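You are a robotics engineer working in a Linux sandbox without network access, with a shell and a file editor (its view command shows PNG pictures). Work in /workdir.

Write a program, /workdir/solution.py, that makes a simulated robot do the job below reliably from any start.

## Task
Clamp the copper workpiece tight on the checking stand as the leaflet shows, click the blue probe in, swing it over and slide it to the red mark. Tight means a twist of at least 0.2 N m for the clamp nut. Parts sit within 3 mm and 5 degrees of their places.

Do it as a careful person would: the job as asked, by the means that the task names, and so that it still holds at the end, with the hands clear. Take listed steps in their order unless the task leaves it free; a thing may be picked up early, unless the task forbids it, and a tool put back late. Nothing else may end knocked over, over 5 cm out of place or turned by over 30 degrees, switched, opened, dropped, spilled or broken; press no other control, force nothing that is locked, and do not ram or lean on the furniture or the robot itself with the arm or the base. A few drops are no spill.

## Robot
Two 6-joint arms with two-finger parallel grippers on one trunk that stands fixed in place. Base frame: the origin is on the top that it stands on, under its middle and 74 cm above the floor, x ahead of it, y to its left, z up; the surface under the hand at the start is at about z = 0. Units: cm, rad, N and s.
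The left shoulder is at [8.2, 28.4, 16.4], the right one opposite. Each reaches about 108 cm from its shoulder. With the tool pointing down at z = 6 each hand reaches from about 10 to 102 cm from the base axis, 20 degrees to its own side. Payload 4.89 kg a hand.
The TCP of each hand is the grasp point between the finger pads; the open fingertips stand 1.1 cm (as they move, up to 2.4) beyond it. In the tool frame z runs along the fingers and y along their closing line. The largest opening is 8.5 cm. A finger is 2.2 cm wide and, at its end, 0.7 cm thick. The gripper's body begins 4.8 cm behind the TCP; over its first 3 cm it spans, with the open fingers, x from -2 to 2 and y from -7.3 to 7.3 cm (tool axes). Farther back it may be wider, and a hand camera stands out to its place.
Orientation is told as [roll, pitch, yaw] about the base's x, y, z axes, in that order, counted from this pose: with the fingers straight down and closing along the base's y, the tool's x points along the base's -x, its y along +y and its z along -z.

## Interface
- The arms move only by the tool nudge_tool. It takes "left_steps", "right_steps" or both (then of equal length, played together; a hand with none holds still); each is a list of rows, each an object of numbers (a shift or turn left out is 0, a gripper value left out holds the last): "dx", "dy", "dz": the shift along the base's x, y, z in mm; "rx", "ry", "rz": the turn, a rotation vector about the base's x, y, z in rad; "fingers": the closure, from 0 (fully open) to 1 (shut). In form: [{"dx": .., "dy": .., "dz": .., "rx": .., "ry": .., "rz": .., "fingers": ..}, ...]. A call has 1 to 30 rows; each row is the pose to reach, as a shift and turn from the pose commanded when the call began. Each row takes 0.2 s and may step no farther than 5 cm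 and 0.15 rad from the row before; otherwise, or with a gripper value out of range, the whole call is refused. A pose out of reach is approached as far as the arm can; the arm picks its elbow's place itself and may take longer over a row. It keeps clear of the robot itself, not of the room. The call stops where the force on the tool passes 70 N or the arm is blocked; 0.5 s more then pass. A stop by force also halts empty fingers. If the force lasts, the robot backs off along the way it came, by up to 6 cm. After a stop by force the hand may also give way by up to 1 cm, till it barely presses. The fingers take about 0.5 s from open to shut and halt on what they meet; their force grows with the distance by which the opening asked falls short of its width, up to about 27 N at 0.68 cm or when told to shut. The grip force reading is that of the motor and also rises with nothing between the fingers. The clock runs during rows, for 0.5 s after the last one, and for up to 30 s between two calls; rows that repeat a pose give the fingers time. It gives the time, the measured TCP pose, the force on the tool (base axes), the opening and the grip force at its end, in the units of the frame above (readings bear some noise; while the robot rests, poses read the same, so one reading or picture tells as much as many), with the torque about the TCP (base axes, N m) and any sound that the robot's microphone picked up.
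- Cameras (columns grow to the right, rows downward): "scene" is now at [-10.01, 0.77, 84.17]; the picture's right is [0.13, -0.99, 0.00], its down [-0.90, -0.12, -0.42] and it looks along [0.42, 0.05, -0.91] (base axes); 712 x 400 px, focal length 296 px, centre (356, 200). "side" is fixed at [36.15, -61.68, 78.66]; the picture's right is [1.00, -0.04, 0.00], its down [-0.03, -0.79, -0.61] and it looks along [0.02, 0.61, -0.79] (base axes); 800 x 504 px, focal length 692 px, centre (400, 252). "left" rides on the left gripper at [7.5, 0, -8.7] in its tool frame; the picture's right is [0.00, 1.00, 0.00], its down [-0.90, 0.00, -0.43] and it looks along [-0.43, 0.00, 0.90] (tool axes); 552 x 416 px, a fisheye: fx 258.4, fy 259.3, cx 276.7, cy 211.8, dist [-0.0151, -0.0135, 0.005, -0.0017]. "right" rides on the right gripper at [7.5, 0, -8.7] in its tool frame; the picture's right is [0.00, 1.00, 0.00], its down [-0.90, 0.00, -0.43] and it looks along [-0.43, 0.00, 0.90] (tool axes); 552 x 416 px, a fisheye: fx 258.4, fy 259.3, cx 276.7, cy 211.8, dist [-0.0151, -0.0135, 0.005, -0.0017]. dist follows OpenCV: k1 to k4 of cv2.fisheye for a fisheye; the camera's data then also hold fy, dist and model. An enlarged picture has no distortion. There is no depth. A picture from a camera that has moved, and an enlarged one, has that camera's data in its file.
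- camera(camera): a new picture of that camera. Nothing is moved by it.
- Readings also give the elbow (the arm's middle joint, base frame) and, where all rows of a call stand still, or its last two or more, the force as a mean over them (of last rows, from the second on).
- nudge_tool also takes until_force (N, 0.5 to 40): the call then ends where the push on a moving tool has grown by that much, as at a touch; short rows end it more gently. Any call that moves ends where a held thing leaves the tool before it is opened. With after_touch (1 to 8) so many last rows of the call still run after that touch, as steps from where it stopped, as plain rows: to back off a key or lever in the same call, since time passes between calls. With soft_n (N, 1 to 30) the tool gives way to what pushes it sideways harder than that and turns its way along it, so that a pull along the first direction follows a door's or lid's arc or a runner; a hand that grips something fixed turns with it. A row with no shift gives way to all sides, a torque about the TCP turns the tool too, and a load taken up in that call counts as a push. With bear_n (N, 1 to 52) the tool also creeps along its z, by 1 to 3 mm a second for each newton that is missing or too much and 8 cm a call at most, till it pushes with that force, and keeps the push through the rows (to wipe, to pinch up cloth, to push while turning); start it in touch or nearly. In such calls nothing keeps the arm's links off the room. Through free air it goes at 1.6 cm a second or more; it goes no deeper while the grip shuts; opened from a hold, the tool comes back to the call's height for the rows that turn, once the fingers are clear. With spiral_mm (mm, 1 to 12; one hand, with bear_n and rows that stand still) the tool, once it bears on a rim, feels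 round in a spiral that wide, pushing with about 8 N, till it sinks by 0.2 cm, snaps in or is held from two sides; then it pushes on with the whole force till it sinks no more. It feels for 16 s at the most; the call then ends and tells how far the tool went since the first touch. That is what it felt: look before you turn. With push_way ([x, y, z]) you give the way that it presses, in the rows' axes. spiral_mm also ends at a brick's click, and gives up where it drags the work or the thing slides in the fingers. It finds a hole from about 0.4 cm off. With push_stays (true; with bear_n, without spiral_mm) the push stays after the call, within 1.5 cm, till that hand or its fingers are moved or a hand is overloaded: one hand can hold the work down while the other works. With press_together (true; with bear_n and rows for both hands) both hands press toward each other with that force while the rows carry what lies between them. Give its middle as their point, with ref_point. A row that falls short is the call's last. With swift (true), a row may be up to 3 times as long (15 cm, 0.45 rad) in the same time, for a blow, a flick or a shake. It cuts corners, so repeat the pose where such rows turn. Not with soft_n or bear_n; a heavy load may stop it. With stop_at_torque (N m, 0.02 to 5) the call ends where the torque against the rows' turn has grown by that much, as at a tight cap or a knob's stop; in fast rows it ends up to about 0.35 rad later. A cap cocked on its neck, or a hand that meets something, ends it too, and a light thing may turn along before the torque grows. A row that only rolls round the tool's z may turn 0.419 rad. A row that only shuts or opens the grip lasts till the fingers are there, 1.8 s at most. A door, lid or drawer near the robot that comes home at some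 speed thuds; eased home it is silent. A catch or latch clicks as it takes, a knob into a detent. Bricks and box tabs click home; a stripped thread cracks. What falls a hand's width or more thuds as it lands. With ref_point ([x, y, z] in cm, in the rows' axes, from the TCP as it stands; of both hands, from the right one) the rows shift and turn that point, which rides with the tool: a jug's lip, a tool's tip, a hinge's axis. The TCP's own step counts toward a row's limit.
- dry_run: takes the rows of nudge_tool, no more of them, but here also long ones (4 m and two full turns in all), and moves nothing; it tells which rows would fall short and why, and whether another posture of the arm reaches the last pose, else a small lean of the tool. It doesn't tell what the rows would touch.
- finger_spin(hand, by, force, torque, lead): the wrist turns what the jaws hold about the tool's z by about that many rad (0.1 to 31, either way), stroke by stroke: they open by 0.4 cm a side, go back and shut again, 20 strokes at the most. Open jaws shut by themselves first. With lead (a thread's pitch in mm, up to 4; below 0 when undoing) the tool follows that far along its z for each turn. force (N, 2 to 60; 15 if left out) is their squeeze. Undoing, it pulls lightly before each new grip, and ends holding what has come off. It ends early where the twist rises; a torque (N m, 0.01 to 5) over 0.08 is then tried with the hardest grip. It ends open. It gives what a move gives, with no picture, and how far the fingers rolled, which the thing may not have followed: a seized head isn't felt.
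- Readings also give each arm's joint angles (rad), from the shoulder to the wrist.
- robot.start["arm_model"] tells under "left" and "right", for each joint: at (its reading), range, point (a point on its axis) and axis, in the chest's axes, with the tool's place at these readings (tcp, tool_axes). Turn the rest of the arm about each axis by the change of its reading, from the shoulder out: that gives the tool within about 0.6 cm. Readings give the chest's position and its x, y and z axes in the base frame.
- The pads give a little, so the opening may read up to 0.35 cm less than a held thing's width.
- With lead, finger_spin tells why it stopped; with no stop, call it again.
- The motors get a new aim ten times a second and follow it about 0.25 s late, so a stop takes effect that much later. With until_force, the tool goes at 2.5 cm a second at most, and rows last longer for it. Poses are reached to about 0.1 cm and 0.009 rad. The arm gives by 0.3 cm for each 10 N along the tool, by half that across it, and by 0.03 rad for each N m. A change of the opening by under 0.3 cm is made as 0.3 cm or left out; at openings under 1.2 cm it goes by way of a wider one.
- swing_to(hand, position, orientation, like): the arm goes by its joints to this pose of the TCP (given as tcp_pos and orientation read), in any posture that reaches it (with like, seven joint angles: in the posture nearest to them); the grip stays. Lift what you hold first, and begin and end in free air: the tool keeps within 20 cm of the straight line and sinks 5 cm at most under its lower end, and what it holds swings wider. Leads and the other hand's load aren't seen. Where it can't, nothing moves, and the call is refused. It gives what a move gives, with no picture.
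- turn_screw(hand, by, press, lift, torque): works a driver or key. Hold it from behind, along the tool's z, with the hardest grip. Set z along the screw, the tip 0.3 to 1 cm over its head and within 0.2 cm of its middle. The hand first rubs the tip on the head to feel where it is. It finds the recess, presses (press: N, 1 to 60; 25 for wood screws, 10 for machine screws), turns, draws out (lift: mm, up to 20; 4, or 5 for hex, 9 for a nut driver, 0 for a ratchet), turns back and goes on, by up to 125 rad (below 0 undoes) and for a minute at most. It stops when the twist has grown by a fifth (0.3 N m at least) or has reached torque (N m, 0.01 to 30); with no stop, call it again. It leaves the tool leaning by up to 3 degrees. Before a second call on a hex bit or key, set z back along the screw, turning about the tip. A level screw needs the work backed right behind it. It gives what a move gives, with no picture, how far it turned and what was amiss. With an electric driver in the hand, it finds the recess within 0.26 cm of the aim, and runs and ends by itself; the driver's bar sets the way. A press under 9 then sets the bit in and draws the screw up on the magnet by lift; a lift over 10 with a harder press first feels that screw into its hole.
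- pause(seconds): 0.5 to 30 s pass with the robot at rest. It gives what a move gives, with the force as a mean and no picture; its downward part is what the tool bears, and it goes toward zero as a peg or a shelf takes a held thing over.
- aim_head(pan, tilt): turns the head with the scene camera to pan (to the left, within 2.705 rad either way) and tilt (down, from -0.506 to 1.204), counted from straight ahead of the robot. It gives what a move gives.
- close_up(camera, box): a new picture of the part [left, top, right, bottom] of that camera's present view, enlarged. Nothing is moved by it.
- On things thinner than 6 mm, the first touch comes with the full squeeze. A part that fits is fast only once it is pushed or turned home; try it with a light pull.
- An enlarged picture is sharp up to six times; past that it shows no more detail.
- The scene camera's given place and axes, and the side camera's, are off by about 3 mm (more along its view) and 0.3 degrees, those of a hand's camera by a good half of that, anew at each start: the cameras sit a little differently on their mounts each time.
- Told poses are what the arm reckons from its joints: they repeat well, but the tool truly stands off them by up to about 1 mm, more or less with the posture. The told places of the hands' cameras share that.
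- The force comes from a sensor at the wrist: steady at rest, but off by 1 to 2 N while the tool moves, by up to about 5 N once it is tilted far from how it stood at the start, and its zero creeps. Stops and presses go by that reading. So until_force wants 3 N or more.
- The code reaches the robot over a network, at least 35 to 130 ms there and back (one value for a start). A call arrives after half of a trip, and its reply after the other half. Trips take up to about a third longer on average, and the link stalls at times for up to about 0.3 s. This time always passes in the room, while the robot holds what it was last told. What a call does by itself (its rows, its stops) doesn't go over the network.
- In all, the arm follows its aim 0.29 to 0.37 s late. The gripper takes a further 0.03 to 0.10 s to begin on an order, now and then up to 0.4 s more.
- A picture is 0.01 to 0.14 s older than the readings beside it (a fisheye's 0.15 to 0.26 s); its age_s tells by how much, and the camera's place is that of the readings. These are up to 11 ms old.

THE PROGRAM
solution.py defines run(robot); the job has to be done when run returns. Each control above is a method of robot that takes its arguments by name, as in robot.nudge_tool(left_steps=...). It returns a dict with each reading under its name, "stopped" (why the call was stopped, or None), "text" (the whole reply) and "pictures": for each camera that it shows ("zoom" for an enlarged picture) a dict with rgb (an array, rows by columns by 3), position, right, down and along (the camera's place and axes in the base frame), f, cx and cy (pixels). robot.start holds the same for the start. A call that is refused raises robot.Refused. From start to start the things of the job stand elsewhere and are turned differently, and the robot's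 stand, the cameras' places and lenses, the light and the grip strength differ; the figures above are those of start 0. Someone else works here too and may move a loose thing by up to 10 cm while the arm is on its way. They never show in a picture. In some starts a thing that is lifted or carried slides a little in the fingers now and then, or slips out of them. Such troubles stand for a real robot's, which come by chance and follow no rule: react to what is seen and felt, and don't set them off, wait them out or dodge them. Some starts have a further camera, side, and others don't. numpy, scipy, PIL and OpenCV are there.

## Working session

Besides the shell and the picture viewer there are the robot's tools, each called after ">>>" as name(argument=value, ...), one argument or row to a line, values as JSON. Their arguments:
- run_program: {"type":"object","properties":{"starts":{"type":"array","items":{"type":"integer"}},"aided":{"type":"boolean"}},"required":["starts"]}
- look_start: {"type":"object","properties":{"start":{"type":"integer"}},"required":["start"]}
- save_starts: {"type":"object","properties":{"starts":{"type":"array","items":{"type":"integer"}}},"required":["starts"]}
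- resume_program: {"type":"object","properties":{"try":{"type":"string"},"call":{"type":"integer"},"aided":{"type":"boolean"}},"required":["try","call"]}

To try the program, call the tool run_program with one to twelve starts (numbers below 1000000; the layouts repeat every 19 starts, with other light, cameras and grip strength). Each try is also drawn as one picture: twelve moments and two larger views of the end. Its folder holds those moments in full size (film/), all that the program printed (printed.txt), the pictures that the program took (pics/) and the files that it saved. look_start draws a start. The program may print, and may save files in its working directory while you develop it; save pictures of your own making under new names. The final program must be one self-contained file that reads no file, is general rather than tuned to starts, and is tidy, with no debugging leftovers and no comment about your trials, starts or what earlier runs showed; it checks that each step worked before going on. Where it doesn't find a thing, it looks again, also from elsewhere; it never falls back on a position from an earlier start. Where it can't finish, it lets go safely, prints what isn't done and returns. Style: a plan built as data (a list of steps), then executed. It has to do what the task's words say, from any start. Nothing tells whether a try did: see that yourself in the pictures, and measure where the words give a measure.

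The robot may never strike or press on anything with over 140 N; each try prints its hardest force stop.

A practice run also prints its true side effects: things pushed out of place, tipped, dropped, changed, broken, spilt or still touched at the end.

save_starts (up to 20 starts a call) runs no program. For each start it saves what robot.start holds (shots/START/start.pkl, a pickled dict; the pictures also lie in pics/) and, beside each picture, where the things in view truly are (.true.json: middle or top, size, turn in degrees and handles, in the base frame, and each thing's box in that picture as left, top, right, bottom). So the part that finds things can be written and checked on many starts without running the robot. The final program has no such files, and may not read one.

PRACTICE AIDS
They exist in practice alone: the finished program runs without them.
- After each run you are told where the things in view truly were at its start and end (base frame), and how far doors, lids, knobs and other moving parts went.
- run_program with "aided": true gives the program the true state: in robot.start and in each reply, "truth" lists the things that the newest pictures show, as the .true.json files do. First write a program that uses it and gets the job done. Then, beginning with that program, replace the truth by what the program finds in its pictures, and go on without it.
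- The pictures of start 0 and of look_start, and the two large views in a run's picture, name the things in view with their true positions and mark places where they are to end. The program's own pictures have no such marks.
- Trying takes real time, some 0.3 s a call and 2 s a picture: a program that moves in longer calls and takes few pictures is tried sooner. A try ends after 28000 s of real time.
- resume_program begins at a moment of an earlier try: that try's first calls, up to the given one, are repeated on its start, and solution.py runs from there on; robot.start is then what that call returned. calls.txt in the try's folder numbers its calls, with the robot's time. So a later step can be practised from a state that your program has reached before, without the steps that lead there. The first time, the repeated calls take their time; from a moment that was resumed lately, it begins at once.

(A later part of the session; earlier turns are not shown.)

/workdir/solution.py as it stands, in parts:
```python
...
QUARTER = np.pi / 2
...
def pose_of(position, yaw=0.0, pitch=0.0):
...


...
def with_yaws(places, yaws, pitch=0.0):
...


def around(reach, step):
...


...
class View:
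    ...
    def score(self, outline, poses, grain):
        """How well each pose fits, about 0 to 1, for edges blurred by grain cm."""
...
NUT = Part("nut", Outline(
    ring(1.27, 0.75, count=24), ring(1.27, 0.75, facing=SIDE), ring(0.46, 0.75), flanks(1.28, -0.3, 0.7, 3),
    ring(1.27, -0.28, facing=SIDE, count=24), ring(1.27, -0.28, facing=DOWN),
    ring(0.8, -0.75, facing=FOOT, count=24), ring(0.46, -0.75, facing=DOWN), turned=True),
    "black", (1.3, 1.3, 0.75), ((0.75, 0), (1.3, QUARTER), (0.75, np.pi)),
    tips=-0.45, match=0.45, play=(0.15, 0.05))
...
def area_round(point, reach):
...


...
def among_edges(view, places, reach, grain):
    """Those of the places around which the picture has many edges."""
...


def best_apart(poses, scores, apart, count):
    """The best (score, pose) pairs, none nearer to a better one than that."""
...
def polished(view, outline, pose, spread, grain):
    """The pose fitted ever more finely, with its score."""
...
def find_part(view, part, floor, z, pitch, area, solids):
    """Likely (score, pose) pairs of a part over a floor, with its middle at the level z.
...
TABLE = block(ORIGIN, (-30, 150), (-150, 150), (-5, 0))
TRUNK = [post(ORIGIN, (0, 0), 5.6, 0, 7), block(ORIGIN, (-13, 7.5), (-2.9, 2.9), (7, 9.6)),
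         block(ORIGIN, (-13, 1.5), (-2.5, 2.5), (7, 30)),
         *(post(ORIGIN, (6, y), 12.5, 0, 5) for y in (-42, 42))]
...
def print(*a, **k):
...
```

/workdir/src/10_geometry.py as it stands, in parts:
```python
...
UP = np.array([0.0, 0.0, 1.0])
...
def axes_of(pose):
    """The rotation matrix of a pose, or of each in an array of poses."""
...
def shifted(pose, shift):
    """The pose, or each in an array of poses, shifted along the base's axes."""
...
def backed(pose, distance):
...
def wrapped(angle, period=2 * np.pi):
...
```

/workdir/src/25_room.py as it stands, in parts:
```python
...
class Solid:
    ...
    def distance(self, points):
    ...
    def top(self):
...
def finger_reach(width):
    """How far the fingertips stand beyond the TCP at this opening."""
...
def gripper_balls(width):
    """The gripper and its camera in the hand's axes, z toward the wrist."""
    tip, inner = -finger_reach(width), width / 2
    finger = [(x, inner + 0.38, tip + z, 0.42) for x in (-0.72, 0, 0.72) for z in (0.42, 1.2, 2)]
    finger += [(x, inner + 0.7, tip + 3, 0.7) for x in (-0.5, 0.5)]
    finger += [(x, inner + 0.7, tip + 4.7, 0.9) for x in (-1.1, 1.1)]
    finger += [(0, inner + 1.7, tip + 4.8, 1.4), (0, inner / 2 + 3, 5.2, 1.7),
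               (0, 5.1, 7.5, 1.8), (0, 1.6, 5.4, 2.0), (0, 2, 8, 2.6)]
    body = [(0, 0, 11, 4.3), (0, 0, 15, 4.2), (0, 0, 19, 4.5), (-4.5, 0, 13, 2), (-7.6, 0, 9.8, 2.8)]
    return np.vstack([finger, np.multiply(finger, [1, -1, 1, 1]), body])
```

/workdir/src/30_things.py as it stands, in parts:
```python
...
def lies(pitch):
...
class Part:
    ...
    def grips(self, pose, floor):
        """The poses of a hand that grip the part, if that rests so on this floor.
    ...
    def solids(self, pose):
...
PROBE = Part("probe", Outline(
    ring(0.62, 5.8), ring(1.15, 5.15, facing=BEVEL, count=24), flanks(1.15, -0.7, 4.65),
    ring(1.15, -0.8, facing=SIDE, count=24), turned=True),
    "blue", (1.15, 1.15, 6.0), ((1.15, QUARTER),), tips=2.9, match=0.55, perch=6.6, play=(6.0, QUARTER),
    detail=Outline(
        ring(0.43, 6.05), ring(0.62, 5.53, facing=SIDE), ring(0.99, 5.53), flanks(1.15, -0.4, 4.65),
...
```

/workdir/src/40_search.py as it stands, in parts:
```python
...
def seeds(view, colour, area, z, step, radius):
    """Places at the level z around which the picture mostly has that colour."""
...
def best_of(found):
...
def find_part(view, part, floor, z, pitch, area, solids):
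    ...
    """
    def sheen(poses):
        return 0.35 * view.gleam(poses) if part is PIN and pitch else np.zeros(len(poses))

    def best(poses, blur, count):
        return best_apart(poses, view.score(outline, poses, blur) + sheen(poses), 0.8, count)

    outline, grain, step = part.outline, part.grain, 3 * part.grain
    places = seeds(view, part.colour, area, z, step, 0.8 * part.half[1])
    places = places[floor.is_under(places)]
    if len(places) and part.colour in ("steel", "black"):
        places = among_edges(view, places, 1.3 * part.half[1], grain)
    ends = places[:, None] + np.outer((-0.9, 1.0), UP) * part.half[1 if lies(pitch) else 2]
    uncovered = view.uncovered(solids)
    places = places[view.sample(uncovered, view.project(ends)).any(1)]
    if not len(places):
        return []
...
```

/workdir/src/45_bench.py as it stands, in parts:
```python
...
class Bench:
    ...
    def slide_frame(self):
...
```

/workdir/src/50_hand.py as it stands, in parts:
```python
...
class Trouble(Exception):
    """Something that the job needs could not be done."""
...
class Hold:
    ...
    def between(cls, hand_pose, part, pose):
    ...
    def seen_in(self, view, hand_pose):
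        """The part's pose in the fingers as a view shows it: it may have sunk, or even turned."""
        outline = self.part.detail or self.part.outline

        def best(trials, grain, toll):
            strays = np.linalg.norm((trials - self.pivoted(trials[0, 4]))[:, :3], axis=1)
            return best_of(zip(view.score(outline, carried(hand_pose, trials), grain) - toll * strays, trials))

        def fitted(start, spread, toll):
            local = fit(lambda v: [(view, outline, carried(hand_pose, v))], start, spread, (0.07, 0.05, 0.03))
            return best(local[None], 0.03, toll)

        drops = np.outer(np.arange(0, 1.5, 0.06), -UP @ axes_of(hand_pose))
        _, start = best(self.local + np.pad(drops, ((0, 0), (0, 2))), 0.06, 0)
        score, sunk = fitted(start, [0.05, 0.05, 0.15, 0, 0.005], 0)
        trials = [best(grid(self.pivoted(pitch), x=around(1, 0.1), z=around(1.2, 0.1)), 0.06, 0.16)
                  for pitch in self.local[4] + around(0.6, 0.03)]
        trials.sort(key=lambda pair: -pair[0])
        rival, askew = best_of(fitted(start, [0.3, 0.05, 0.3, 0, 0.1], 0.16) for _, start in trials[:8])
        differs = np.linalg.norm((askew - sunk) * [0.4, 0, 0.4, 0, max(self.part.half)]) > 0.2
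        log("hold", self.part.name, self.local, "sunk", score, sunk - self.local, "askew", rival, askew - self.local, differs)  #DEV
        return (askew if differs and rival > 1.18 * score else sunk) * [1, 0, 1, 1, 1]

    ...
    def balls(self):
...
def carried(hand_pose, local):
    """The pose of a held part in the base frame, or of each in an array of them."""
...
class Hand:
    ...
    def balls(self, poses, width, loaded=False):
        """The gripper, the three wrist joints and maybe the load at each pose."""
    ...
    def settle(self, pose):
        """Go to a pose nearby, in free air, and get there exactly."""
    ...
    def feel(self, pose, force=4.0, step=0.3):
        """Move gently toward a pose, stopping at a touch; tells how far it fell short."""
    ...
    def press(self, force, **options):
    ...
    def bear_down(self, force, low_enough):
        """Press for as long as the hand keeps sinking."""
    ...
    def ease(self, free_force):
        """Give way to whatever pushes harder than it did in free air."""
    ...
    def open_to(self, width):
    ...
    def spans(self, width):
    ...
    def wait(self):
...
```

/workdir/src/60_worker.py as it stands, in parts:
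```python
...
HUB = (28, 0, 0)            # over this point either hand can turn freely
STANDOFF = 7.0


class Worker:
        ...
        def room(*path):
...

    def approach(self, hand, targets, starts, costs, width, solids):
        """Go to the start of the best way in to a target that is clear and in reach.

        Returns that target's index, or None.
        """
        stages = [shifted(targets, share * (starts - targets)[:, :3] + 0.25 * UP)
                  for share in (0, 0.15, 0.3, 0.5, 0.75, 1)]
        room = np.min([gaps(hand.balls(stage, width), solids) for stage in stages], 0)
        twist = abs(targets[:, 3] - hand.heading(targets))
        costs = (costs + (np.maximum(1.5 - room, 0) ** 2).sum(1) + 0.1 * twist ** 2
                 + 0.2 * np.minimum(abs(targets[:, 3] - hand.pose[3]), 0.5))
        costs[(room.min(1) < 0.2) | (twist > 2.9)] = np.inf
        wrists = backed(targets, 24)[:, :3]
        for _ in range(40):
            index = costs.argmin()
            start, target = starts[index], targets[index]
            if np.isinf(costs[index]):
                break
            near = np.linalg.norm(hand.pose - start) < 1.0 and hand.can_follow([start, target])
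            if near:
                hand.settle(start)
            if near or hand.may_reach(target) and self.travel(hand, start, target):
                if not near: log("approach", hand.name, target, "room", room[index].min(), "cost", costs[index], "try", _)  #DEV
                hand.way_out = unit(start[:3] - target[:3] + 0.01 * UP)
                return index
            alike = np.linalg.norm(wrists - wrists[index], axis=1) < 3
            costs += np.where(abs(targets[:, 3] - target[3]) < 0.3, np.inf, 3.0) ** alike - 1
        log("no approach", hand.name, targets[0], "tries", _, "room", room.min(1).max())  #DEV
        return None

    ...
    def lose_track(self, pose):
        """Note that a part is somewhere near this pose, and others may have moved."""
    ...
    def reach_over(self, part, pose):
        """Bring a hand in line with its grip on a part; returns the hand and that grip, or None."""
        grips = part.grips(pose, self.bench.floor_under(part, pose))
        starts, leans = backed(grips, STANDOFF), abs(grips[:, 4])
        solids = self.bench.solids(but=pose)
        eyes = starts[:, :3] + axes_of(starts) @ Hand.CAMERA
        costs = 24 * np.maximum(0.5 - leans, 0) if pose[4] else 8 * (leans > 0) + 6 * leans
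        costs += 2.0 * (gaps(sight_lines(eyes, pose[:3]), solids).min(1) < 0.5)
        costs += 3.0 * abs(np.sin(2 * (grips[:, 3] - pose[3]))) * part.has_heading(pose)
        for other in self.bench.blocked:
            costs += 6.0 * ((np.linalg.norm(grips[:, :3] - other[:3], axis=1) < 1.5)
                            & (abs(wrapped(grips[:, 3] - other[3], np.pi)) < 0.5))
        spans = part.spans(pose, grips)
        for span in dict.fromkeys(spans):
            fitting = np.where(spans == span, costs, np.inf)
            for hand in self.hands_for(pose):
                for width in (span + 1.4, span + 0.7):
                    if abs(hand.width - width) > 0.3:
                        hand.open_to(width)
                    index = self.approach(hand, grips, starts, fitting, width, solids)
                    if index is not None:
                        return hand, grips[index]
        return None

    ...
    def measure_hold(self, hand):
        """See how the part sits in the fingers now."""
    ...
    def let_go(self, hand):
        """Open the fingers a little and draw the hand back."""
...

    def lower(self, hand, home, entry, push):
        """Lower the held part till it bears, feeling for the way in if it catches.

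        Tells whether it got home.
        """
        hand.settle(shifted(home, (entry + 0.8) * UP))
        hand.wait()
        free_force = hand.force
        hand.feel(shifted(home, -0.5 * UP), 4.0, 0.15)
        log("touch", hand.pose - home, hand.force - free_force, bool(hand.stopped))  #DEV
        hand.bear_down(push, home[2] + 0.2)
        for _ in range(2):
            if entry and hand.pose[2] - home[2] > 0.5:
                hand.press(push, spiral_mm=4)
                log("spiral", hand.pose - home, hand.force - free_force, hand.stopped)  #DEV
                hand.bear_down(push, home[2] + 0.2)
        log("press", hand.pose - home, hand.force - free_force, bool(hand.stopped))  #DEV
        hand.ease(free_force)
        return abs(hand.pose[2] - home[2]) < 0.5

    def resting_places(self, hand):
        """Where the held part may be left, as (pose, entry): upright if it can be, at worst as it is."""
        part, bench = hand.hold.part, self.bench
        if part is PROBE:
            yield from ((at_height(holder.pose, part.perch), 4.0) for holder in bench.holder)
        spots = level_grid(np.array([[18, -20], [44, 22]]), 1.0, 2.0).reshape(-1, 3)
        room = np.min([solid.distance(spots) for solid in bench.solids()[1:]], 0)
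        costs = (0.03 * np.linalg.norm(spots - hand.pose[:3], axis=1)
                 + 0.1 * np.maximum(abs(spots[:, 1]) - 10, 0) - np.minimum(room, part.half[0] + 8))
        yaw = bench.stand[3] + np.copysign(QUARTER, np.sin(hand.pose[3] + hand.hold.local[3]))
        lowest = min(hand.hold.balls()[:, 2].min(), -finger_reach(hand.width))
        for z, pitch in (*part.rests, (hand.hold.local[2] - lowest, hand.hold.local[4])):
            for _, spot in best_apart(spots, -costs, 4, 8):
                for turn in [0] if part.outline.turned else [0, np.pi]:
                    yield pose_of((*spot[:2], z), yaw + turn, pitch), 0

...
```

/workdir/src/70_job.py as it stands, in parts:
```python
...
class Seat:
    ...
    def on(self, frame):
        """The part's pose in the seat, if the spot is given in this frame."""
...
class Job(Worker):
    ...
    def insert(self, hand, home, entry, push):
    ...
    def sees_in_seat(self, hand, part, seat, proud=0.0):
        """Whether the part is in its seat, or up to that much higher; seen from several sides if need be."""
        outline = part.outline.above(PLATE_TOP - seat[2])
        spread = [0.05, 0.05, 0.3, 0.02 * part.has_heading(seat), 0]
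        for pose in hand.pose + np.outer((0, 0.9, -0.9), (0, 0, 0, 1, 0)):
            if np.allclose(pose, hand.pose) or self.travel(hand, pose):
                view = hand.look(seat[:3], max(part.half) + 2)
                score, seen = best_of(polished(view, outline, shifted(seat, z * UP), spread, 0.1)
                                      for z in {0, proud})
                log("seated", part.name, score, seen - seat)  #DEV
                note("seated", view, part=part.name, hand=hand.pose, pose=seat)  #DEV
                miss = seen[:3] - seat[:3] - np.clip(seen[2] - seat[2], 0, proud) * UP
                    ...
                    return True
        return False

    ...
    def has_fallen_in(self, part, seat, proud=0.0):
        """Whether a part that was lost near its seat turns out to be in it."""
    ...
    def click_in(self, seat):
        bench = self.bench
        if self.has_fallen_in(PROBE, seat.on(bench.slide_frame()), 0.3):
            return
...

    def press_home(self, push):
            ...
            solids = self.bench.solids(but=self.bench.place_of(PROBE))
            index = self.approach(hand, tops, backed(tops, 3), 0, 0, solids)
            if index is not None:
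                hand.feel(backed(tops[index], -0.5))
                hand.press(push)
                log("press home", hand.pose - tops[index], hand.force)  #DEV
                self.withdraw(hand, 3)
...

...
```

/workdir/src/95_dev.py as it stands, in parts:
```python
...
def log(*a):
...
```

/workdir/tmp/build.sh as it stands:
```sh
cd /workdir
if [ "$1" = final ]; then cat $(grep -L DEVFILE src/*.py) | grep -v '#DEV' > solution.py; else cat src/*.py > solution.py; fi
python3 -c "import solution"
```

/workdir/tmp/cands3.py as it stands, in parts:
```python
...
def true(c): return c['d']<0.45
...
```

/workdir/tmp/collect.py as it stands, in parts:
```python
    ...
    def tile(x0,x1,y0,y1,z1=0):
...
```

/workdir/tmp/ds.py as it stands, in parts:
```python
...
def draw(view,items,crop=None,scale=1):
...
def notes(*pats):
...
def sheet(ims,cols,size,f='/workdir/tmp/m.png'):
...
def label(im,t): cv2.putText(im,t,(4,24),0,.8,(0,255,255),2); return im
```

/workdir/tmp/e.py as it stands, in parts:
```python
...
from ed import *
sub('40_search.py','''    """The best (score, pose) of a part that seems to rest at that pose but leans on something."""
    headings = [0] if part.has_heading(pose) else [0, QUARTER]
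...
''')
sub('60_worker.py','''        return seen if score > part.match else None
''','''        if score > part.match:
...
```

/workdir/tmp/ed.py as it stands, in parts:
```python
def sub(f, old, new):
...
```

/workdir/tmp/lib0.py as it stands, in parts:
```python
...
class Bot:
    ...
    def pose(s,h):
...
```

```bash
cd /workdir; grep -c spiral runs/045_*/log.txt | tr '\n' ' '; grep -h "spiral" runs/04[345]_*/log.txt | cut -c1-90; sed -n '/Done: put the washer/,$p' runs/045_start203/log.txt | grep -v "approach\|look round" | cut -c1-210 | head -70; cat tmp/t_hold2.py
```

```text
runs/045_start200/log.txt:3 runs/045_start201/log.txt:0 runs/045_start202/log.txt:0 runs/045_start203/log.txt:1 runs/045_start204/log.txt:1 runs/045_start205/log.txt:0 runs/045_start206/log.txt:0 runs/045_start207/log.txt:1 runs/045_start208/log.txt:0 runs/045_start209/log.txt:0 runs/045_start210/log.txt:0 runs/045_start211/log.txt:0 [537 952] spiral [-0.02 -0.11 -0.02  0.01  0.01] [ 0.1 -0.6  1.6] stopped in row 8 (left h
[204 331] spiral [ 0.03 -0.13 -0.07  0.    0.01] [1.  0.3 0.8] stopped in row 8 (left hand
[310 711] spiral [ 0.01 -0.65  2.66  0.01  0.  ] [-3.3 -1.5  2.3] stopped in row 8 (right 
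[312 720] spiral [-0.89 -0.24  2.65  0.   -0.01] [ 2.  -2.6  8.7] None
[221 380] spiral [-0.01 -0.25 -0.22 -0.01  0.  ] [-0.1 -0.4  0.5] stopped in row 8 (left h
[202 312] spiral [ 0.01 -0.13 -0.03  0.    0.01] [-0.8  0.1  0. ] stopped in row 8 (left h
[206 322] spiral [ 0.08 -0.12 -0.21 -0.   -0.  ] [ 0.2 -0.4  1.2] stopped in row 8 (left h
[227 387] Done: put the washer on the stud.
[237 394] examine nut 0.91 [24.47 33.01  0.75  0.    0.  ] [-0.12  0.12  0.    0.    0.  ] [([24.4, 32.9, 0.8], 78.0, 0)]
[243 407] gripped [24.86 33.03  3.61  0.2   0.21] [ 0.14 -0.03  0.76 -0.    0.01] 3.81 [-0.3  0.   1.4] [0.2, 0.0]
[245 410] Setback while trying to screw the nut on: the fingers did not get round the nut.
[262 423] survey probe [(0.89, [17.0, -18.0, 6.6, 0.0, 0.0])] nut [(0.97, [29.8, 36.7, 0.8, 0.0, 0.0]), (0.33, [29.4, 34.9, 0.8, 0.0, 0.0])]
[281 447] examine nut 0.96 [29.68 36.89  0.75  0.    0.  ] [-0.11  0.15  0.    0.    0.  ] [([29.6, 36.8, 0.8], 78.0, 0)]
[289 462] gripped [29.92 36.96  2.91 -0.01  0.2 ] [-0.02  0.07  0.06 -0.01  0.  ] 2.59 [-0.1  0.2  0.9] [23.1, 0.0]
[292 465] hold nut [ 0.2  -0.   -2.16  0.   -0.2 ] sunk 0.76 [-0.    0.08 -0.07  0.    0.  ] askew 0.75 [-0.05  0.08 -0.03  0.    0.03] False
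[297 471] hold nut [ 0.19  0.   -2.23  0.   -0.2 ] sunk 0.73 [-0.03  0.06  0.01  0.    0.  ] askew 0.74 [-0.07  0.06  0.04  0.    0.03] False
[303 481] touch [ 0.04 -0.01 -0.07 -0.    0.  ] [-0.4 -0.3  0.2] True
[304 483] press [ 0.04 -0.01 -0.07 -0.    0.  ] [-0.8  0.   0.3] False
[304 483] set down [26.03 15.99  0.68  0.02  0.  ] [-0.4 -0.1  0.4]
[313 492] examine nut 0.96 [26.   16.06  0.75  0.    0.  ] [-0.03  0.06  0.   -0.02  0.  ] [([26.0, 16.0, 0.8], 79.0, 0)]
[321 507] gripped [26.01 16.06  2.65 -0.   -0.01] [ 0.01  0.   -0.03 -0.   -0.01] 2.59 [-0.2  0.   1.1] [22.6, 0.1]
[324 510] hold nut [-0.02 -0.   -1.9   0.    0.01] sunk 0.59 [0.01 0.05 0.06 0.   0.  ] askew 0.68 [-0.06  0.04  0.15  0.    0.06] False
[329 518] hold nut [-0.01  0.   -1.84  0.    0.01] sunk 0.29 [-0.02  0.07 -1.27  0.    0.  ] askew 0.61 [-0.1   0.13 -0.02  0.    0.05] True
[335 531] hold nut [-0.11  0.   -1.86  0.    0.06] sunk 0.73 [-0.07  0.04  0.02  0.   -0.  ] askew 0.71 [-0.07  0.04  0.02  0.   -0.02] False
[341 540] touch [-0.07 -0.04  0.09  0.    0.  ] [-0.1 -0.1  1.1] True
[342 543] press [-0.06 -0.04  0.09  0.    0.  ] [-0.2  0.2  1.1] False
[342 543] set down [ 35.94 -16.04   0.84  -3.37   0.  ] [0.1 0.2 1.1]
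[354 566] examine nut 0.81 [ 35.9  -16.03   0.75   0.     0.  ] [-0.04  0.01  0.    3.37  0.  ] [([35.9, -16.0, 0.8], -114.0, 0)]
[362 581] gripped [ 35.89 -16.01   2.68   3.     0.  ] [-0.01  0.02  0.    0.    0.  ] 2.59 [-0.1  0.8  0.2] [0.0, 22.8]
[363 583] STOP nudge_tool stopped in row 6 (right hand): the held thing left the tool; the commanded pose is now the measured one
[365 584] Setback while trying to screw the nut on: the nut has slipped in the fingers.
[383 603] survey probe [(0.89, [17.0, -18.0, 6.6, 0.0, 0.0])] nut [(0.52, [33.3, -9.3, 1.3, -1.6, 1.6]), (0.34, [12.3, 31.5, 1.3, 1.9, 1.6]), (0.34, [32.2, -36.3, 1.3, 4.1, 1.6]), (0.31, [12.7, -30.5, 1.3, 4.7,
[397 641] examine nut 0.83 [ 36.08 -10.91   0.75   0.     3.14] [-0.03 -0.01  0.    0.    0.  ] [([36.1, -11.0, 0.8], 107.0, 180)]
[405 656] gripped [ 36.76 -12.04   2.47  -1.01   0.8 ] [-0.03 -0.02 -0.07 -0.01 -0.  ] 2.59 [-1.   0.4 -0.2] [0.0, 23.0]
[408 659] hold nut [ 0.31  0.   -2.15  0.    2.34] sunk 0.61 [ 0.32  0.08 -0.3   0.    0.  ] askew 0.49 [ 0.13  0.08 -0.12  0.    0.08] False
[416 676] hold nut [ 0.63  0.   -2.45  0.    2.34] sunk 0.52 [-0.   -0.06  0.03  0.    0.  ] askew 0.5 [-0.14 -0.04  0.18  0.    0.03] False
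[422 685] touch [ 0.03 -0.04 -0.02  0.    0.01] [ 0.  -0.4  0.8] True
[423 687] press [ 0.05 -0.06 -0.03  0.    0.  ] [-1.1  0.1  4.8] False
[424 688] set down [ 35.94 -18.08   1.35   1.83   1.57] [-1.3 -0.1 -0.5]
[438 713] examine nut 0.76 [ 36.12 -18.5    1.3    1.8    1.57] [ 0.18 -0.43  0.   -0.02  0.  ] [([36.1, -18.5, 1.3], -165.0, 90)]
[452 740] examine nut 0.42 [ 35.95 -18.05   0.75   0.     3.14] [-0.17  0.45 -0.55 -1.8   1.57] [([36.1, -18.5, 1.3], -165.0, 90)]
[467 757] survey probe [(0.89, [17.0, -18.0, 6.6, 0.0, 0.0])] nut [(0.37, [33.2, -36.5, 1.3, 4.1, 1.6]), (0.32, [12.3, 31.5, 1.3, 1.9, 1.6])]
[487 801] examine nut 0.34 [ 32.7  -39.53   1.3    0.25   1.57] [-0.48 -3.01  0.   -3.81  0.  ] [([36.1, -18.5, 1.3], -165.0, 90)]
[493 810] examine nut 0.67 [ 36.14 -18.46   1.3    1.82   1.57] [ 0.11 -0.46  0.    3.14  0.  ] [([36.1, -18.5, 1.3], -165.0, 90)]
[506 835] examine nut 0.43 [ 36.19 -18.33   0.75   0.     3.14] [ 0.05  0.13 -0.55 -1.82  1.57] [([36.1, -18.5, 1.3], -165.0, 90)]
[521 852] survey probe [(0.9, [17.0, -18.0, 6.6, 0.0, 0.0])] nut [(0.31, [32.2, -35.7, 1.3, 4.1, 1.6]), (0.31, [64.0, -27.2, 0.8, 0.0, 3.1])]
[536 892] examine nut 0.35 [ 32.62 -37.54   1.3    3.24   1.57] [ 0.46 -1.85  0.   -0.82  0.  ] [([36.1, -18.5, 1.3], -165.0, 90)]
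[577 958] examine nut 0.36 [33.09 15.52  2.35  0.    3.14] [-1.22 -0.06  0.    0.    0.  ] [([36.1, -18.5, 1.3], -165.0, 90)]
[591 971] survey probe [(0.89, [17.0, -18.0, 6.6, 0.0, 0.0])] nut []
[605 1003] examine nut 0.38 [33.09 15.53  2.35  0.    3.14] [-1.36 -0.    0.    0.    0.  ] [([36.1, -18.5, 1.3], -165.0, 90)]
[663 1087] examine nut 0.25 [41.88 30.51  0.75  0.    3.14] [-0.65 -0.23 -0.55 -4.78  1.57] [([36.1, -18.5, 1.3], -165.0, 90)]
[663 1087] Setback while trying to screw the nut on: no hand gets at the nut.
[671 1100] examine nut 0.0 None None [([36.1, -18.5, 1.3], -165.0, 90)]
[975 1531] examine nut 0.31 [ 32.64 -37.72   1.3    3.37   1.57] [ 1.98 -1.86  0.    4.95  0.  ] [([36.1, -18.5, 1.3], -165.0, 90)]
[1094 1697] examine nut 0.0 None None [([36.1, -18.5, 1.3], -165.0, 90)]
[1099 1701] examine nut 0.0 None None [([36.1, -18.5, 1.3], -165.0, 90)]
[1099 1701] Setback while trying to screw the nut on: no hand gets at the nut.
[1109 1719] examine nut 0.01 [46.7  32.39  0.75  0.    3.14] [-2.12  1.01 -0.55 -1.68  1.57] [([36.1, -18.5, 1.3], -165.0, 90)]
[1210 1866] examine nut 0.08 [53.26 33.03  0.75  0.    3.14] [ 2.78  1.49 -0.55 -1.67  1.57] [([36.1, -18.5, 1.3], -165.0, 90)]
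[1215 1871] examine nut 0.06 [48.18 32.54  0.75  0.    3.14] [ 1.74  1.41 -0.55 -1.67  1.57] [([36.1, -18.5, 1.3], -165.0, 90)]
[1220 1876] examine nut 0.04 [46.14 32.33  0.75  0.    3.14] [ 2.59  1.49 -0.55 -1.67  1.57] [([36.1, -18.5, 1.3], -165.0, 90)]
[1324 2026] Setback while trying to screw the nut on: the nut is nowhere to be seen.
[1340 2037] survey probe [(0.89, [17.0, -18.0, 6.6, 0.0, 0.0])] nut [(0.33, [32.1, -35.7, 1.3, 4.1, 1.6])]
[1349 2068] examine nut 0.29 [ 32.4  -37.32   1.3    2.97   1.57] [ 0.3  -1.62  0.   -1.1   0.  ] [([36.1, -18.5, 1.3], -165.0, 90)]
[1379 2117] examine nut 0.54 [ 36.   -18.03   1.3    4.96   1.57] [-0.06  0.33  0.55  4.96 -1.57] [([36.1, -18.5, 1.3], -165.0, 90)]
[1386 2125] examine nut 0.66 [ 36.15 -18.45   1.3    1.82   1.57] [ 0.15 -0.42  0.   -3.14  0.  ] [([36.1, -18.5, 1.3], -165.0, 90)]
[1399 2151] examine nut 0.72 [ 36.09 -18.54   1.3    1.79   1.57] [-0.06 -0.1   0.   -0.03  0.  ] [([36.1, -18.5, 1.3], -165.0, 90)]
[1407 2165] gripped [ 36.9  -18.61   2.46   3.16  -0.  ] [-0.09 -0.08 -0.07 -0.   -0.  ] 1.52 [ 0.5 -1.   0.2] [0.0, 23.2]
[1423 2189] touch [ 0.03 -0.03  0.56  0.   -0.01] [-0.5 -0.4  1.4] True
[1424 2191] press [-0.02 -0.01  0.56 -0.   -0.  ] [ 1.  -0.2  2.8] False
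[1425 2192] set down [ 25.98 -20.01   1.87   0.42   1.57] [ 0.1 -1.4  0.6]
[1435 2202] examine nut 0.69 [ 25.44 -19.8    1.3   -1.17   1.57] [-0.53  0.21  0.   -1.59  0.  ] [([25.4, -19.8, 1.3], 24.0, 90)]
[1440 2210] examine nut 0.91 [ 25.39 -19.73   1.3   -1.16   1.57] [-0.05  0.06  0.    0.    0.  ] [([25.4, -19.8, 1.3], 24.0, 90)]
[1448 2224] gripped [ 26.17 -21.43   2.55  -1.17   0.8 ] [ 0.03  0.02  0.01 -0.    0.  ] 2.59 [-0.4 -0.5  0.5] [0.1, 22.5]
[1451 2228] hold nut [-0.4  -0.   -2.21  0.    0.77] sunk 0.88 [ 0.1   0.11 -0.05  0.    0.  ] askew 0.87 [0.05 0.12 0.02 0.   0.01] False
[1458 2245] hold nut [-0.3   0.   -2.26  0.    0.77] sunk 0.71 [-0.01  0.    0.12  0.    0.  ] askew 0.69 [-0.03  0.    0.15  0.    0.  ] False
[1464 2255] touch [-0.01 -0.01  0.05 -0.   -0.  ] [ 0.1 -0.1  1.4] True
import sys,time; sys.path[:0]=['.','tmp']
from ds import *
import solution as S
from solution import *
L=[]
S.log=lambda *a:L.append(a)
for n in notes(*sys.argv[1:]):
    if n['kind']=='hold':
        T=[t for t in n['truth'] if t['name'].endswith(n['part'].name)]
        if not T or n['part'] is WORKPIECE and T[0]['tilt']>90: continue
        t=min(T,key=lambda t:np.linalg.norm(np.array(t['centre'])-n['hand'][:3]))
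        loc=(np.array(t['centre'])-n['hand'][:3])@axes_of(n['hand'])
        new=Hold(n['part'],n['local'],0).seen_in(n['view'],n['hand']); a=L[-1]
        tilt=np.degrees(abs(wrapped(carried(n['hand'],new)[4]))); err=(new[:3]-loc)[[0,2]]
        dt=abs(tilt-t['tilt']); dt=min(dt,abs(180-tilt-t['tilt'])) if n['part'].two_ended else dt
        if a[7]>1.1*a[4] or abs(err).max()>0.22 or dt>2.5:
            print(n['run'],n['call'],n['part'].name,'sunk %.2f askew %.2f'%(a[4],a[7]),'ASKEW' if a[7]>1.2*a[4] else '',a[8][[0,2,4]],'err',err,'tilt %.0f'%tilt,t['tilt'],flush=True)
print(len(L))
```

```bash
cd /workdir; sh tmp/build.sh; cat tmp/ds.py | sed -n 1,200p | grep -n "^def " ; sed -n '/^def notes/,$p' tmp/ds.py
```

```text
2:def load(f):
5:def dataset():
16:def draw(view,items,crop=None,scale=1):
24:def rect(view,pose,x0,x1,y0,y1,z,res=.02,gridstep=1):
34:def notes(*pats):
42:def sheet(ims,cols,size,f='/workdir/tmp/m.png'):
45:def label(im,t): cv2.putText(im,t,(4,24),0,.8,(0,255,255),2); return im
def notes(*pats):
    import pickle, solution as S
    for pat in pats:
        for f in sorted(glob.glob('/workdir/runs/'+pat+'/notes.pkl')):
            for n in pickle.load(open(f,'rb')):
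                n['picture']['rgb']=cv2.imdecode(n['picture']['rgb'],1); n['view']=S.View(n['picture'],n['mount']); n['run']=f.split('/')[-2]
                if 'part' in n: n['part']=getattr(S,n['part'].upper())
                yield n
def sheet(ims,cols,size,f='/workdir/tmp/m.png'):
    ims=[cv2.resize(i,(size,size),interpolation=cv2.INTER_AREA) for i in ims]; ims+=[ims[0]*0]*(-len(ims)%cols)
    cv2.imwrite(f,np.vstack([np.hstack(ims[i:i+cols]) for i in range(0,len(ims),cols)]))
def label(im,t): cv2.putText(im,t,(4,24),0,.8,(0,255,255),2); return im
```

```bash
cd /workdir; sed -n 16,23p tmp/ds.py; cat > tmp/t_203.py <<'E'
import sys,time; sys.path[:0]=['.','tmp']
from ds import *
import solution as S
from solution import *
ims=[]
for n in notes('045_start203'):
    if n['kind']=='examine' and n['call'] in (438,452,493,506,1379,1386):
        v=n['view']; true=pose_of((36.12,-18.5,1.3),1.8,QUARTER)
        print(n['call'],n['hand'],[v.score(NUT.outline,true,g)[0] for g in (.16,.08,.04)],polished(v,NUT.outline,true,[.15,.15,0,.1,0],.08))
        ims.append(label(draw(v,[(NUT.outline,true)]),str(n['call'])))
sheet(ims,3,450)
E
OMP_NUM_THREADS=1 timeout 500 python3 tmp/t_203.py
```

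```text
def draw(view,items,crop=None,scale=1):
    im=cv2.resize(view.picture['rgb'][...,::-1].copy(),None,fx=scale,fy=scale,interpolation=cv2.INTER_CUBIC)
    for o,p in items:
        px,n,s=(a[0] for a in view.trace(o,np.array(p,float)[None]))
        for q,m in zip(px[s],n[s]):
            q=(q+.5)*scale-.5; t=m[::-1]*[1,-1]*2
            cv2.line(im,tuple(int(v*16) for v in q-t),tuple(int(v*16) for v in q+t),(0,255,0),1,cv2.LINE_AA,4)
    return im
438 [ 36.76 -18.01   9.55   3.19  -0.  ] [np.float64(0.6280791732326053), np.float64(0.7810036874636629), np.float64(0.719287021474943)] (np.float64(0.7145270985975508), array([ 36.12, -18.5 ,   1.3 ,   1.81,   1.57]))
452 [ 36.99 -18.5    9.56   3.18  -0.  ] [np.float64(0.5822876844439329), np.float64(0.6932165347819474), np.float64(0.5322981291937237)] (np.float64(0.6433585635271587), array([ 36.12, -18.53,   1.3 ,   1.8 ,   1.57]))
493 [ 37.8  -24.63   7.43  -1.32   0.8 ] [np.float64(0.5648234404529967), np.float64(0.6443304733382692), np.float64(0.5048570923250539)] (np.float64(0.6266838924489203), array([ 36.15, -18.46,   1.3 ,   1.82,   1.57]))
506 [ 37.04 -18.4    9.55   3.19  -0.  ] [np.float64(0.5971766542763768), np.float64(0.7100486827141643), np.float64(0.605301504850474)] (np.float64(0.6330266200034996), array([ 36.11, -18.52,   1.3 ,   1.8 ,   1.57]))
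1379 [ 38.36 -24.25   7.43  -1.2    0.8 ] [np.float64(0.5659888550470588), np.float64(0.6850209575410566), np.float64(0.5748235428892753)] (np.float64(0.6225476864061854), array([ 36.13, -18.48,   1.3 ,   1.82,   1.57]))
1386 [ 37.74 -24.67   7.53  -1.33   0.8 ] [np.float64(0.5503097628295961), np.float64(0.6218262309678122), np.float64(0.48214380124257006)] (np.float64(0.6109172846542422), array([ 36.14, -18.45,   1.3 ,   1.82,   1.57]))
```

View /workdir/tmp/m.png

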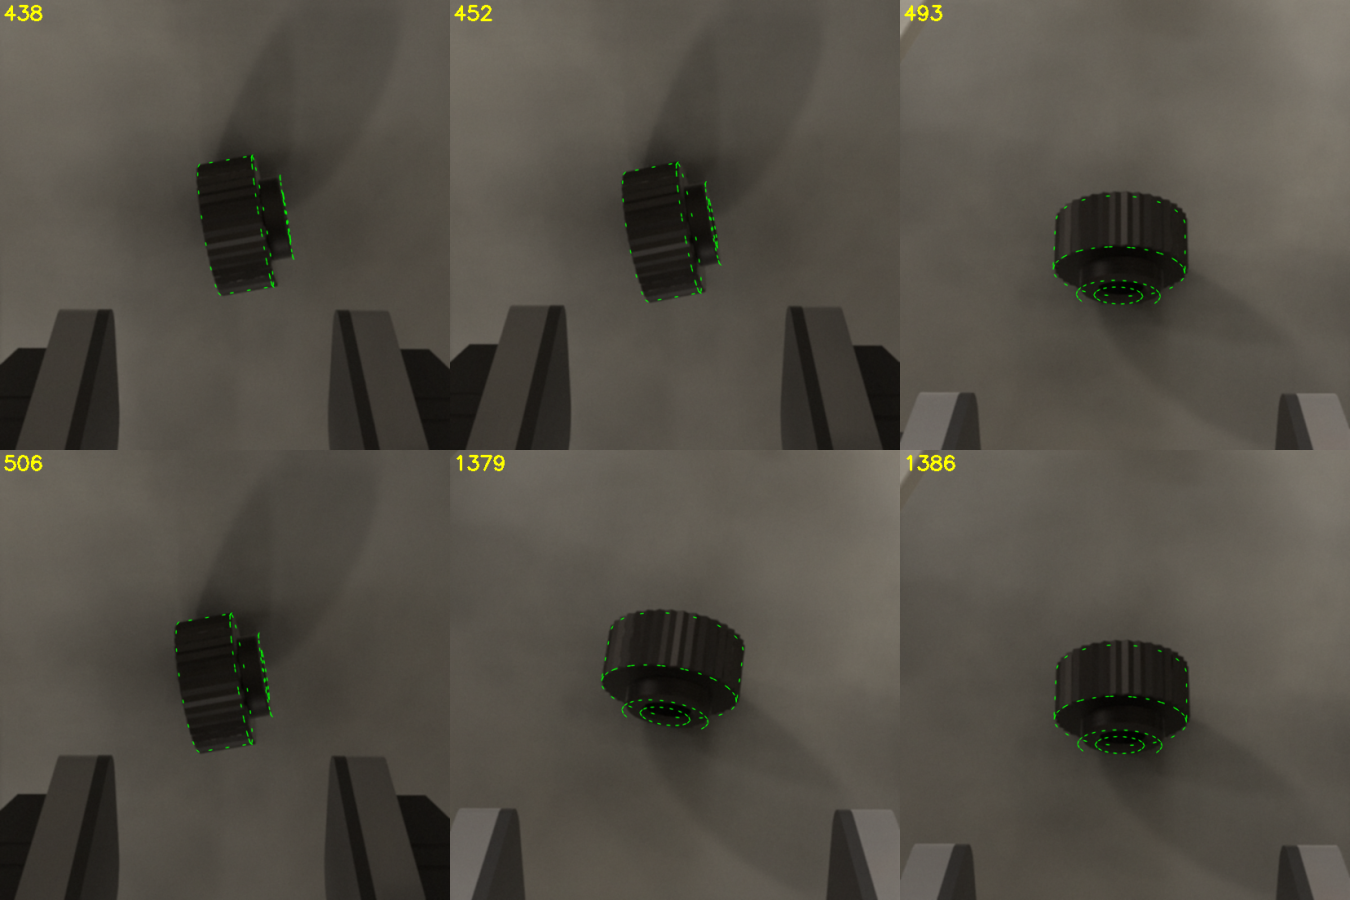

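```bash
cd /workdir; cp -r src tmp/src_bak_045; cat > tmp/e1.py <<'E'
import sys; sys.path.insert(0,'tmp')
from ed import *
# finger profile
sub('25_room.py', '''    finger += [(x, inner + 0.7, tip + 3, 0.7) for x in (-0.5, 0.5)]
''', '''    finger += [(x, inner + 0.85, tip + z, 0.5) for x in (-0.4, 0.4) for z in (1.1, 1.9)]
    finger += [(x, inner + 0.7, tip + 3, 0.7) for x in (-0.5, 0.5)]
''')
sub('60_worker.py', 'def approach(self, hand, targets, starts, costs, width, solids):', 'def approach(self, hand, targets, starts, costs, width, solids, margin=0.2):')
sub('60_worker.py', '(room.min(1) < 0.2)', '(room.min(1) < margin)')
sub('60_worker.py', '''        for other in self.bench.blocked:
            costs += 6.0 * ((np.linalg.norm(grips[:, :3] - other[:3], axis=1) < 1.5)
                            & (abs(wrapped(grips[:, 3] - other[3], np.pi)) < 0.5))
''', '''        blocked = [other for other in self.bench.blocked if np.linalg.norm(other[:2] - pose[:2]) < 3]
        for other in blocked:
            costs += 6.0 * ((np.linalg.norm(grips[:, :3] - other[:3], axis=1) < 1.5)
                            & (abs(wrapped(grips[:, 3] - other[3], np.pi)) < 0.5))
''')
sub('60_worker.py', '''                for width in (span + 1.4, span + 0.7):
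                    if abs(hand.width - width) > 0.3:
                        hand.open_to(width)
                    index = self.approach(hand, grips, starts, fitting, width, solids)
''', '''                for spare, margin in OPENINGS[min(len(blocked) // 2, 2):]:
                    if abs(hand.width - span - spare) > 0.15:
                        hand.open_to(span + spare)
                    index = self.approach(hand, grips, starts, fitting, span + spare, solids, margin)
''')
sub('60_worker.py', '''STANDOFF = 7.0
''', '''STANDOFF = 7.0
OPENINGS = ((1.4, 0.3), (0.8, 0.15), (0.45, 0.0))   # opening beyond a part's width, room wanted outside
''')
# seeds for lying parts
sub('40_search.py', 'places = seeds(view, part.colour, area, z, step, 0.8 * part.half[1])',
 'places = seeds(view, part.colour, area, z, step, 0.8 * (min(part.half) if lies(pitch) else part.half[1]))')
# hold
sub('50_hand.py', '''        drops = np.outer(np.arange(0, 1.5, 0.06), -UP @ axes_of(hand_pose))
        _, start = best(self.local + np.pad(drops, ((0, 0), (0, 2))), 0.06, 0)
        score, sunk = fitted(start, [0.05, 0.05, 0.15, 0, 0.005], 0)
''', '''        gripped = self.balls()[:, 2].max() + finger_reach(self.span)
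        drops = np.outer(np.arange(0, max(gripped, 0.1), 0.06), -UP @ axes_of(hand_pose))
        _, start = best(shifted(np.tile(self.local, (len(drops), 1)), drops), 0.06, 0)
        score, sunk = best_of(fitted(pose, [0.05, 0.05, 0.15, 0, 0.005], 0) for pose in (self.local, start))
''')
between('60_worker.py', '    def lower(self, hand, home, entry, push):', '    def resting_places', '''    def lower(self, hand, home, entry, push):
        """Lower the held part till it bears, feeling for the way in if it catches.

        Tells whether it got home.
        """
        seat, width = carried(home, hand.hold.local), hand.width

        def excess():
            return carried(hand.pose, hand.hold.local)[2] - seat[2]

        hand.settle(shifted(home, (entry + 0.8) * UP))
        hand.wait()
        free_force = hand.force
        hand.feel(shifted(home, -0.5 * UP), 4.0, 0.15)
        log("touch", hand.pose - home, hand.force - free_force, bool(hand.stopped))  #DEV
        if not hand.spans(width):
            self.lose_track(seat)
            self.let_go(hand)
            raise Trouble("the part has slipped out of the fingers")
        hand.bear_down(push, home[2] + 0.2)
        if entry and excess() > 0.5:
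            self.measure_hold(hand)
        for _ in range(2):
            if entry and excess() > 0.5:
                hand.press(push, spiral_mm=4)
                log("spiral", hand.pose - home, hand.force - free_force, hand.stopped)  #DEV
                hand.bear_down(push, home[2] + 0.2)
        log("press", hand.pose - home, hand.force - free_force, bool(hand.stopped))  #DEV
        hand.ease(free_force)
        return abs(excess()) < 0.5

''')
sub('60_worker.py', '''        room = np.min([solid.distance(spots) for solid in bench.solids()[1:]], 0)
''', '''        room = np.min([solid.distance(spots + z * UP) for solid in bench.solids()[1:] for z in (0, 7)], 0)
''')
sub('70_job.py', '''                score, seen = best_of(polished(view, outline, shifted(seat, z * UP), spread, 0.1)
                                      for z in {0, proud})
''', '''                score, seen = best_of(polished(view, outline, shifted(seat, z * UP), spread, 0.1)
                                      for z in np.arange(0, proud + 0.1, 0.3))
''')
sub('70_job.py', 'if self.has_fallen_in(PROBE, seat.on(bench.slide_frame()), 0.3):', 'if self.has_fallen_in(PROBE, seat.on(bench.slide_frame()), seat.entry):')
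sub('70_job.py', '''            index = self.approach(hand, tops, backed(tops, 3), 0, 0, solids)
            if index is not None:
                hand.feel(backed(tops[index], -0.5))
                hand.press(push)
''', '''            index = self.approach(hand, tops, backed(tops, STANDOFF), 0, 0, solids)
            if index is not None:
                hand.feel(backed(tops[index], -0.5))
                hand.bear_down(push, top[2] - 0.5)
''')
E
python3 tmp/e1.py; sh tmp/build.sh; grep -n "def shifted" -A3 src/10_geometry.py; cat tmp/t_inv.py | head -40
```

```text
37:def shifted(pose, shift):
38-    """The pose, or each in an array of poses, shifted along the base's axes."""
39-    return np.concatenate([pose[..., :3] + shift, pose[..., 3:]], -1)
40-
import sys,time; sys.path[:0]=['.','tmp']
from ds import *
from solution import *
k=0
for n in notes(*sys.argv[1:]):
    if n['kind']=='examine' and n['part'] is WORKPIECE:
        t=[t for t in n['truth'] if t['name'].endswith('workpiece')][0]
        if t['tilt']>90:
            k+=1
            if k%3!=1: continue
        t0=time.time()
        res=[best_of(find_part(n['view'],WORKPIECE,TABLE,z,p,area_round(np.array(t['centre']),3),TRUNK)) for z,p in WORKPIECE.rests]
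        s,p=best_of(res)
        print(n['run'],n['call'],'tilt',t['tilt'],np.array([r[0] for r in res]),p[:3]-t['centre'],round(np.degrees(wrapped(p[3]))),t['yaw'],'%.1f s'%(time.time()-t0),flush=True)
```

```bash
cd /workdir; cat > tmp/t_exam.py <<'E'
import sys,time; sys.path[:0]=['.','tmp']
from ds import *
from solution import *
k=0
for n in notes(*sys.argv[2:]):
    if n['kind']=='examine' and n['part'].name==sys.argv[1]:
        P=n['part']
        T=[t for t in n['truth'] if t['name'].endswith(P.name)]
        if not T: continue
        t=min(T,key=lambda t:np.linalg.norm(np.array(t['centre'])-n['hand'][:3]))
        c=np.array(t['centre'])
        if np.linalg.norm(c[:2]-n['hand'][:2])>9 or t['tilt']<30 or c[2]>1.4 and P is NUT: continue
        t0=time.time()
        res=[best_of(find_part(n['view'],P,TABLE,z,p,area_round(c,3),TRUNK)) for z,p in P.rests]
        s,p=best_of(res)
        print(n['run'],n['call'],'tilt',t['tilt'],np.array([r[0] for r in res]),None if p is None else p[:3]-c,'%.1f s'%(time.time()-t0),flush=True)
E
(OMP_NUM_THREADS=1 timeout 550 python3 tmp/t_exam.py nut '045_*' '044_*' '043_*' > tmp/o1.txt 2>&1 &  OMP_NUM_THREADS=1 timeout 550 python3 tmp/t_hold2.py '045_start20[0-7]' > tmp/o2.txt 2>&1; wait); cat tmp/o1.txt tmp/o2.txt
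```

```text
045_start203 397 tilt 180 [0.58 0.45 0.73] [-0.02  0.1  -0.05] 3.1 s
045_start203 438 tilt 90 [0.34 0.45 0.43] [-0.55 -0.13  0.  ] 1.8 s
045_start203 452 tilt 90 [0.41 0.27 0.45] [-0.17  0.44 -0.55] 1.6 s
045_start203 493 tilt 90 [0.38 0.67 0.4 ] [0.05 0.04 0.  ] 2.0 s
045_start203 506 tilt 90 [0.43 0.68 0.44] [ 0.01 -0.02  0.  ] 1.3 s
045_start203 1379 tilt 90 [0.38 0.66 0.44] [0.03 0.02 0.  ] 1.4 s
045_start203 1386 tilt 90 [0.38 0.65 0.43] [0.04 0.05 0.  ] 1.6 s
045_start203 1399 tilt 90 [0.38 0.64 0.44] [-0.03 -0.05  0.  ] 1.5 s
045_start203 1435 tilt 90 [0.34 0.7  0.43] [0.05 0.01 0.  ] 2.1 s
045_start203 1440 tilt 90 [0.35 0.86 0.46] [-0.01  0.07  0.  ] 2.4 s
045_start200 120 pin sunk 0.27 askew 0.31  [-0.42  0.27  0.26] err [0.13 0.07] tilt 0 2
045_start200 190 washer sunk 0.76 askew 0.79  [ 0.2  -0.13 -0.06] err [0.02 0.05] tilt 0 3
045_start200 196 washer sunk 0.62 askew 0.71  [ 0.08 -0.26 -0.05] err [ 0.05 -0.1 ] tilt 0 3
045_start200 227 nut sunk 0.54 askew 0.67 ASKEW [-0.01  0.08  0.05] err [-0.09 -0.01] tilt 0 0
045_start201 219 washer sunk 0.65 askew 0.64  [0.06 0.08 0.02] err [ 0.01 -0.06] tilt 0 3
045_start201 224 washer sunk 0.74 askew 0.74  [ 0.1  -0.21 -0.07] err [-0.   -0.09] tilt 0 3
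045_start203 176 workpiece sunk 0.73 askew 0.81  [-0.18  0.08  0.01] err [ 0.06 -0.12] tilt 0 0
045_start203 213 washer sunk 0.77 askew 0.73  [ 0.05 -0.27 -0.01] err [ 0.22 -0.23] tilt 0 0
045_start203 324 nut sunk 0.59 askew 0.68  [-0.06  0.15  0.06] err [0.06 0.08] tilt 0 1
045_start203 335 nut sunk 0.73 askew 0.71  [-0.07  0.02 -0.02] err [-0.09  0.03] tilt 0 3
045_start203 365 nut sunk 0.15 askew 0.17  [-0.56  0.48 -0.09] err [-0.56  3.35] tilt 0 180
045_start203 416 nut sunk 0.52 askew 0.50  [-0.14  0.18  0.03] err [ 0.27 -0.33] tilt 90 90
045_start203 1410 nut sunk 0.25 askew 0.30 ASKEW [ 0.55  0.54 -0.15] err [0.35 0.69] tilt 81 90
045_start203 1417 nut sunk 0.16 askew 0.16  [ 0.75 -1.08  0.19] err [-0.32  0.15] tilt 90 90
045_start204 191 washer sunk 0.59 askew 0.77 ASKEW [ 0.19 -0.12 -0.06] err [0.13 0.02] tilt 0 3
045_start204 197 washer sunk 0.66 askew 0.69  [ 0.13 -0.33 -0.06] err [ 0.13 -0.11] tilt 0 3
045_start205 188 washer sunk 0.59 askew 0.58  [ 0.06  0.06 -0.13] err [ 0.09 -0.01] tilt 0 3
045_start205 228 nut sunk 0.54 askew 0.60  [-0.05  0.06  0.04] err [-0.08 -0.01] tilt 0 3
045_start206 160 workpiece sunk 0.67 askew 0.76  [-0.16 -0.32  0.04] err [ 0.17 -0.29] tilt 1 2
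045_start206 167 workpiece sunk 0.69 askew 0.77  [-0.23  0.31  0.04] err [ 0.15 -0.25] tilt 0 1
045_start206 199 washer sunk 0.64 askew 0.69  [ 0.1  -0.17 -0.06] err [ 0.17 -0.02] tilt 0 3
045_start207 198 washer sunk 0.76 askew 0.76  [ 0.12 -0.17 -0.02] err [ 0.27 -0.13] tilt 0 0
103
```

```bash
cd /workdir; cat > tmp/t_203b.py <<'E'
import sys,time; sys.path[:0]=['.','tmp']
from ds import *
from solution import *
for n in notes('045_start203'):
    if n['kind']=='examine' and n['call'] in (438,452):
        v=n['view']; true=pose_of((36.12,-18.5,1.3),1.8,QUARTER)
        pl=seeds(v,'black',area_round(true,3),1.3,.24,.6); print(len(pl), np.linalg.norm(pl-true[:3],axis=1).min())
        pl=among_edges(v,pl,1.3*1.3,.08); print(len(pl), np.linalg.norm(pl-true[:3],axis=1).min())
        for way in (0,np.pi):
            P=with_yaws(pl,around(QUARTER,.24)+way,QUARTER); s=v.score(NUT.outline,P,.144)
            print([(round(a,2),(b-true)[[0,1,3]].round(2).tolist()) for a,b in best_apart(P,s,.8,4)])
            near=np.linalg.norm((P-true)[:,[0,1,3]],axis=1)<.3
            if near.any(): print('near',s[near].max())
E
OMP_NUM_THREADS=1 timeout 500 python3 tmp/t_203b.py
```

```text
45 0.16970562748474016
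45 0.16970562748474016
[(np.float64(0.49), [0.12, 0.12, -3.24]), (np.float64(0.26), [-0.84, -0.12, -0.12]), (np.float64(0.26), [1.08, 0.12, -0.6])]
near 0.4688598300051667
[(np.float64(0.5), [0.12, 0.12, 3.02]), (np.float64(0.27), [1.08, 0.12, -0.34]), (np.float64(0.23), [-0.84, 0.12, -0.34])]
near 0.44492620662335086
49 0.16970562748474016
45 0.16970562748474016
[(np.float64(0.56), [0.12, 0.12, -3.24]), (np.float64(0.35), [-0.84, -0.12, -3.24]), (np.float64(0.33), [1.08, 0.12, -3.24])]
near 0.4110039599970765
[(np.float64(0.57), [0.12, 0.12, 3.02]), (np.float64(0.35), [1.08, 0.12, 3.02]), (np.float64(0.34), [-0.84, -0.12, 3.02])]
near 0.43723129483989975
```

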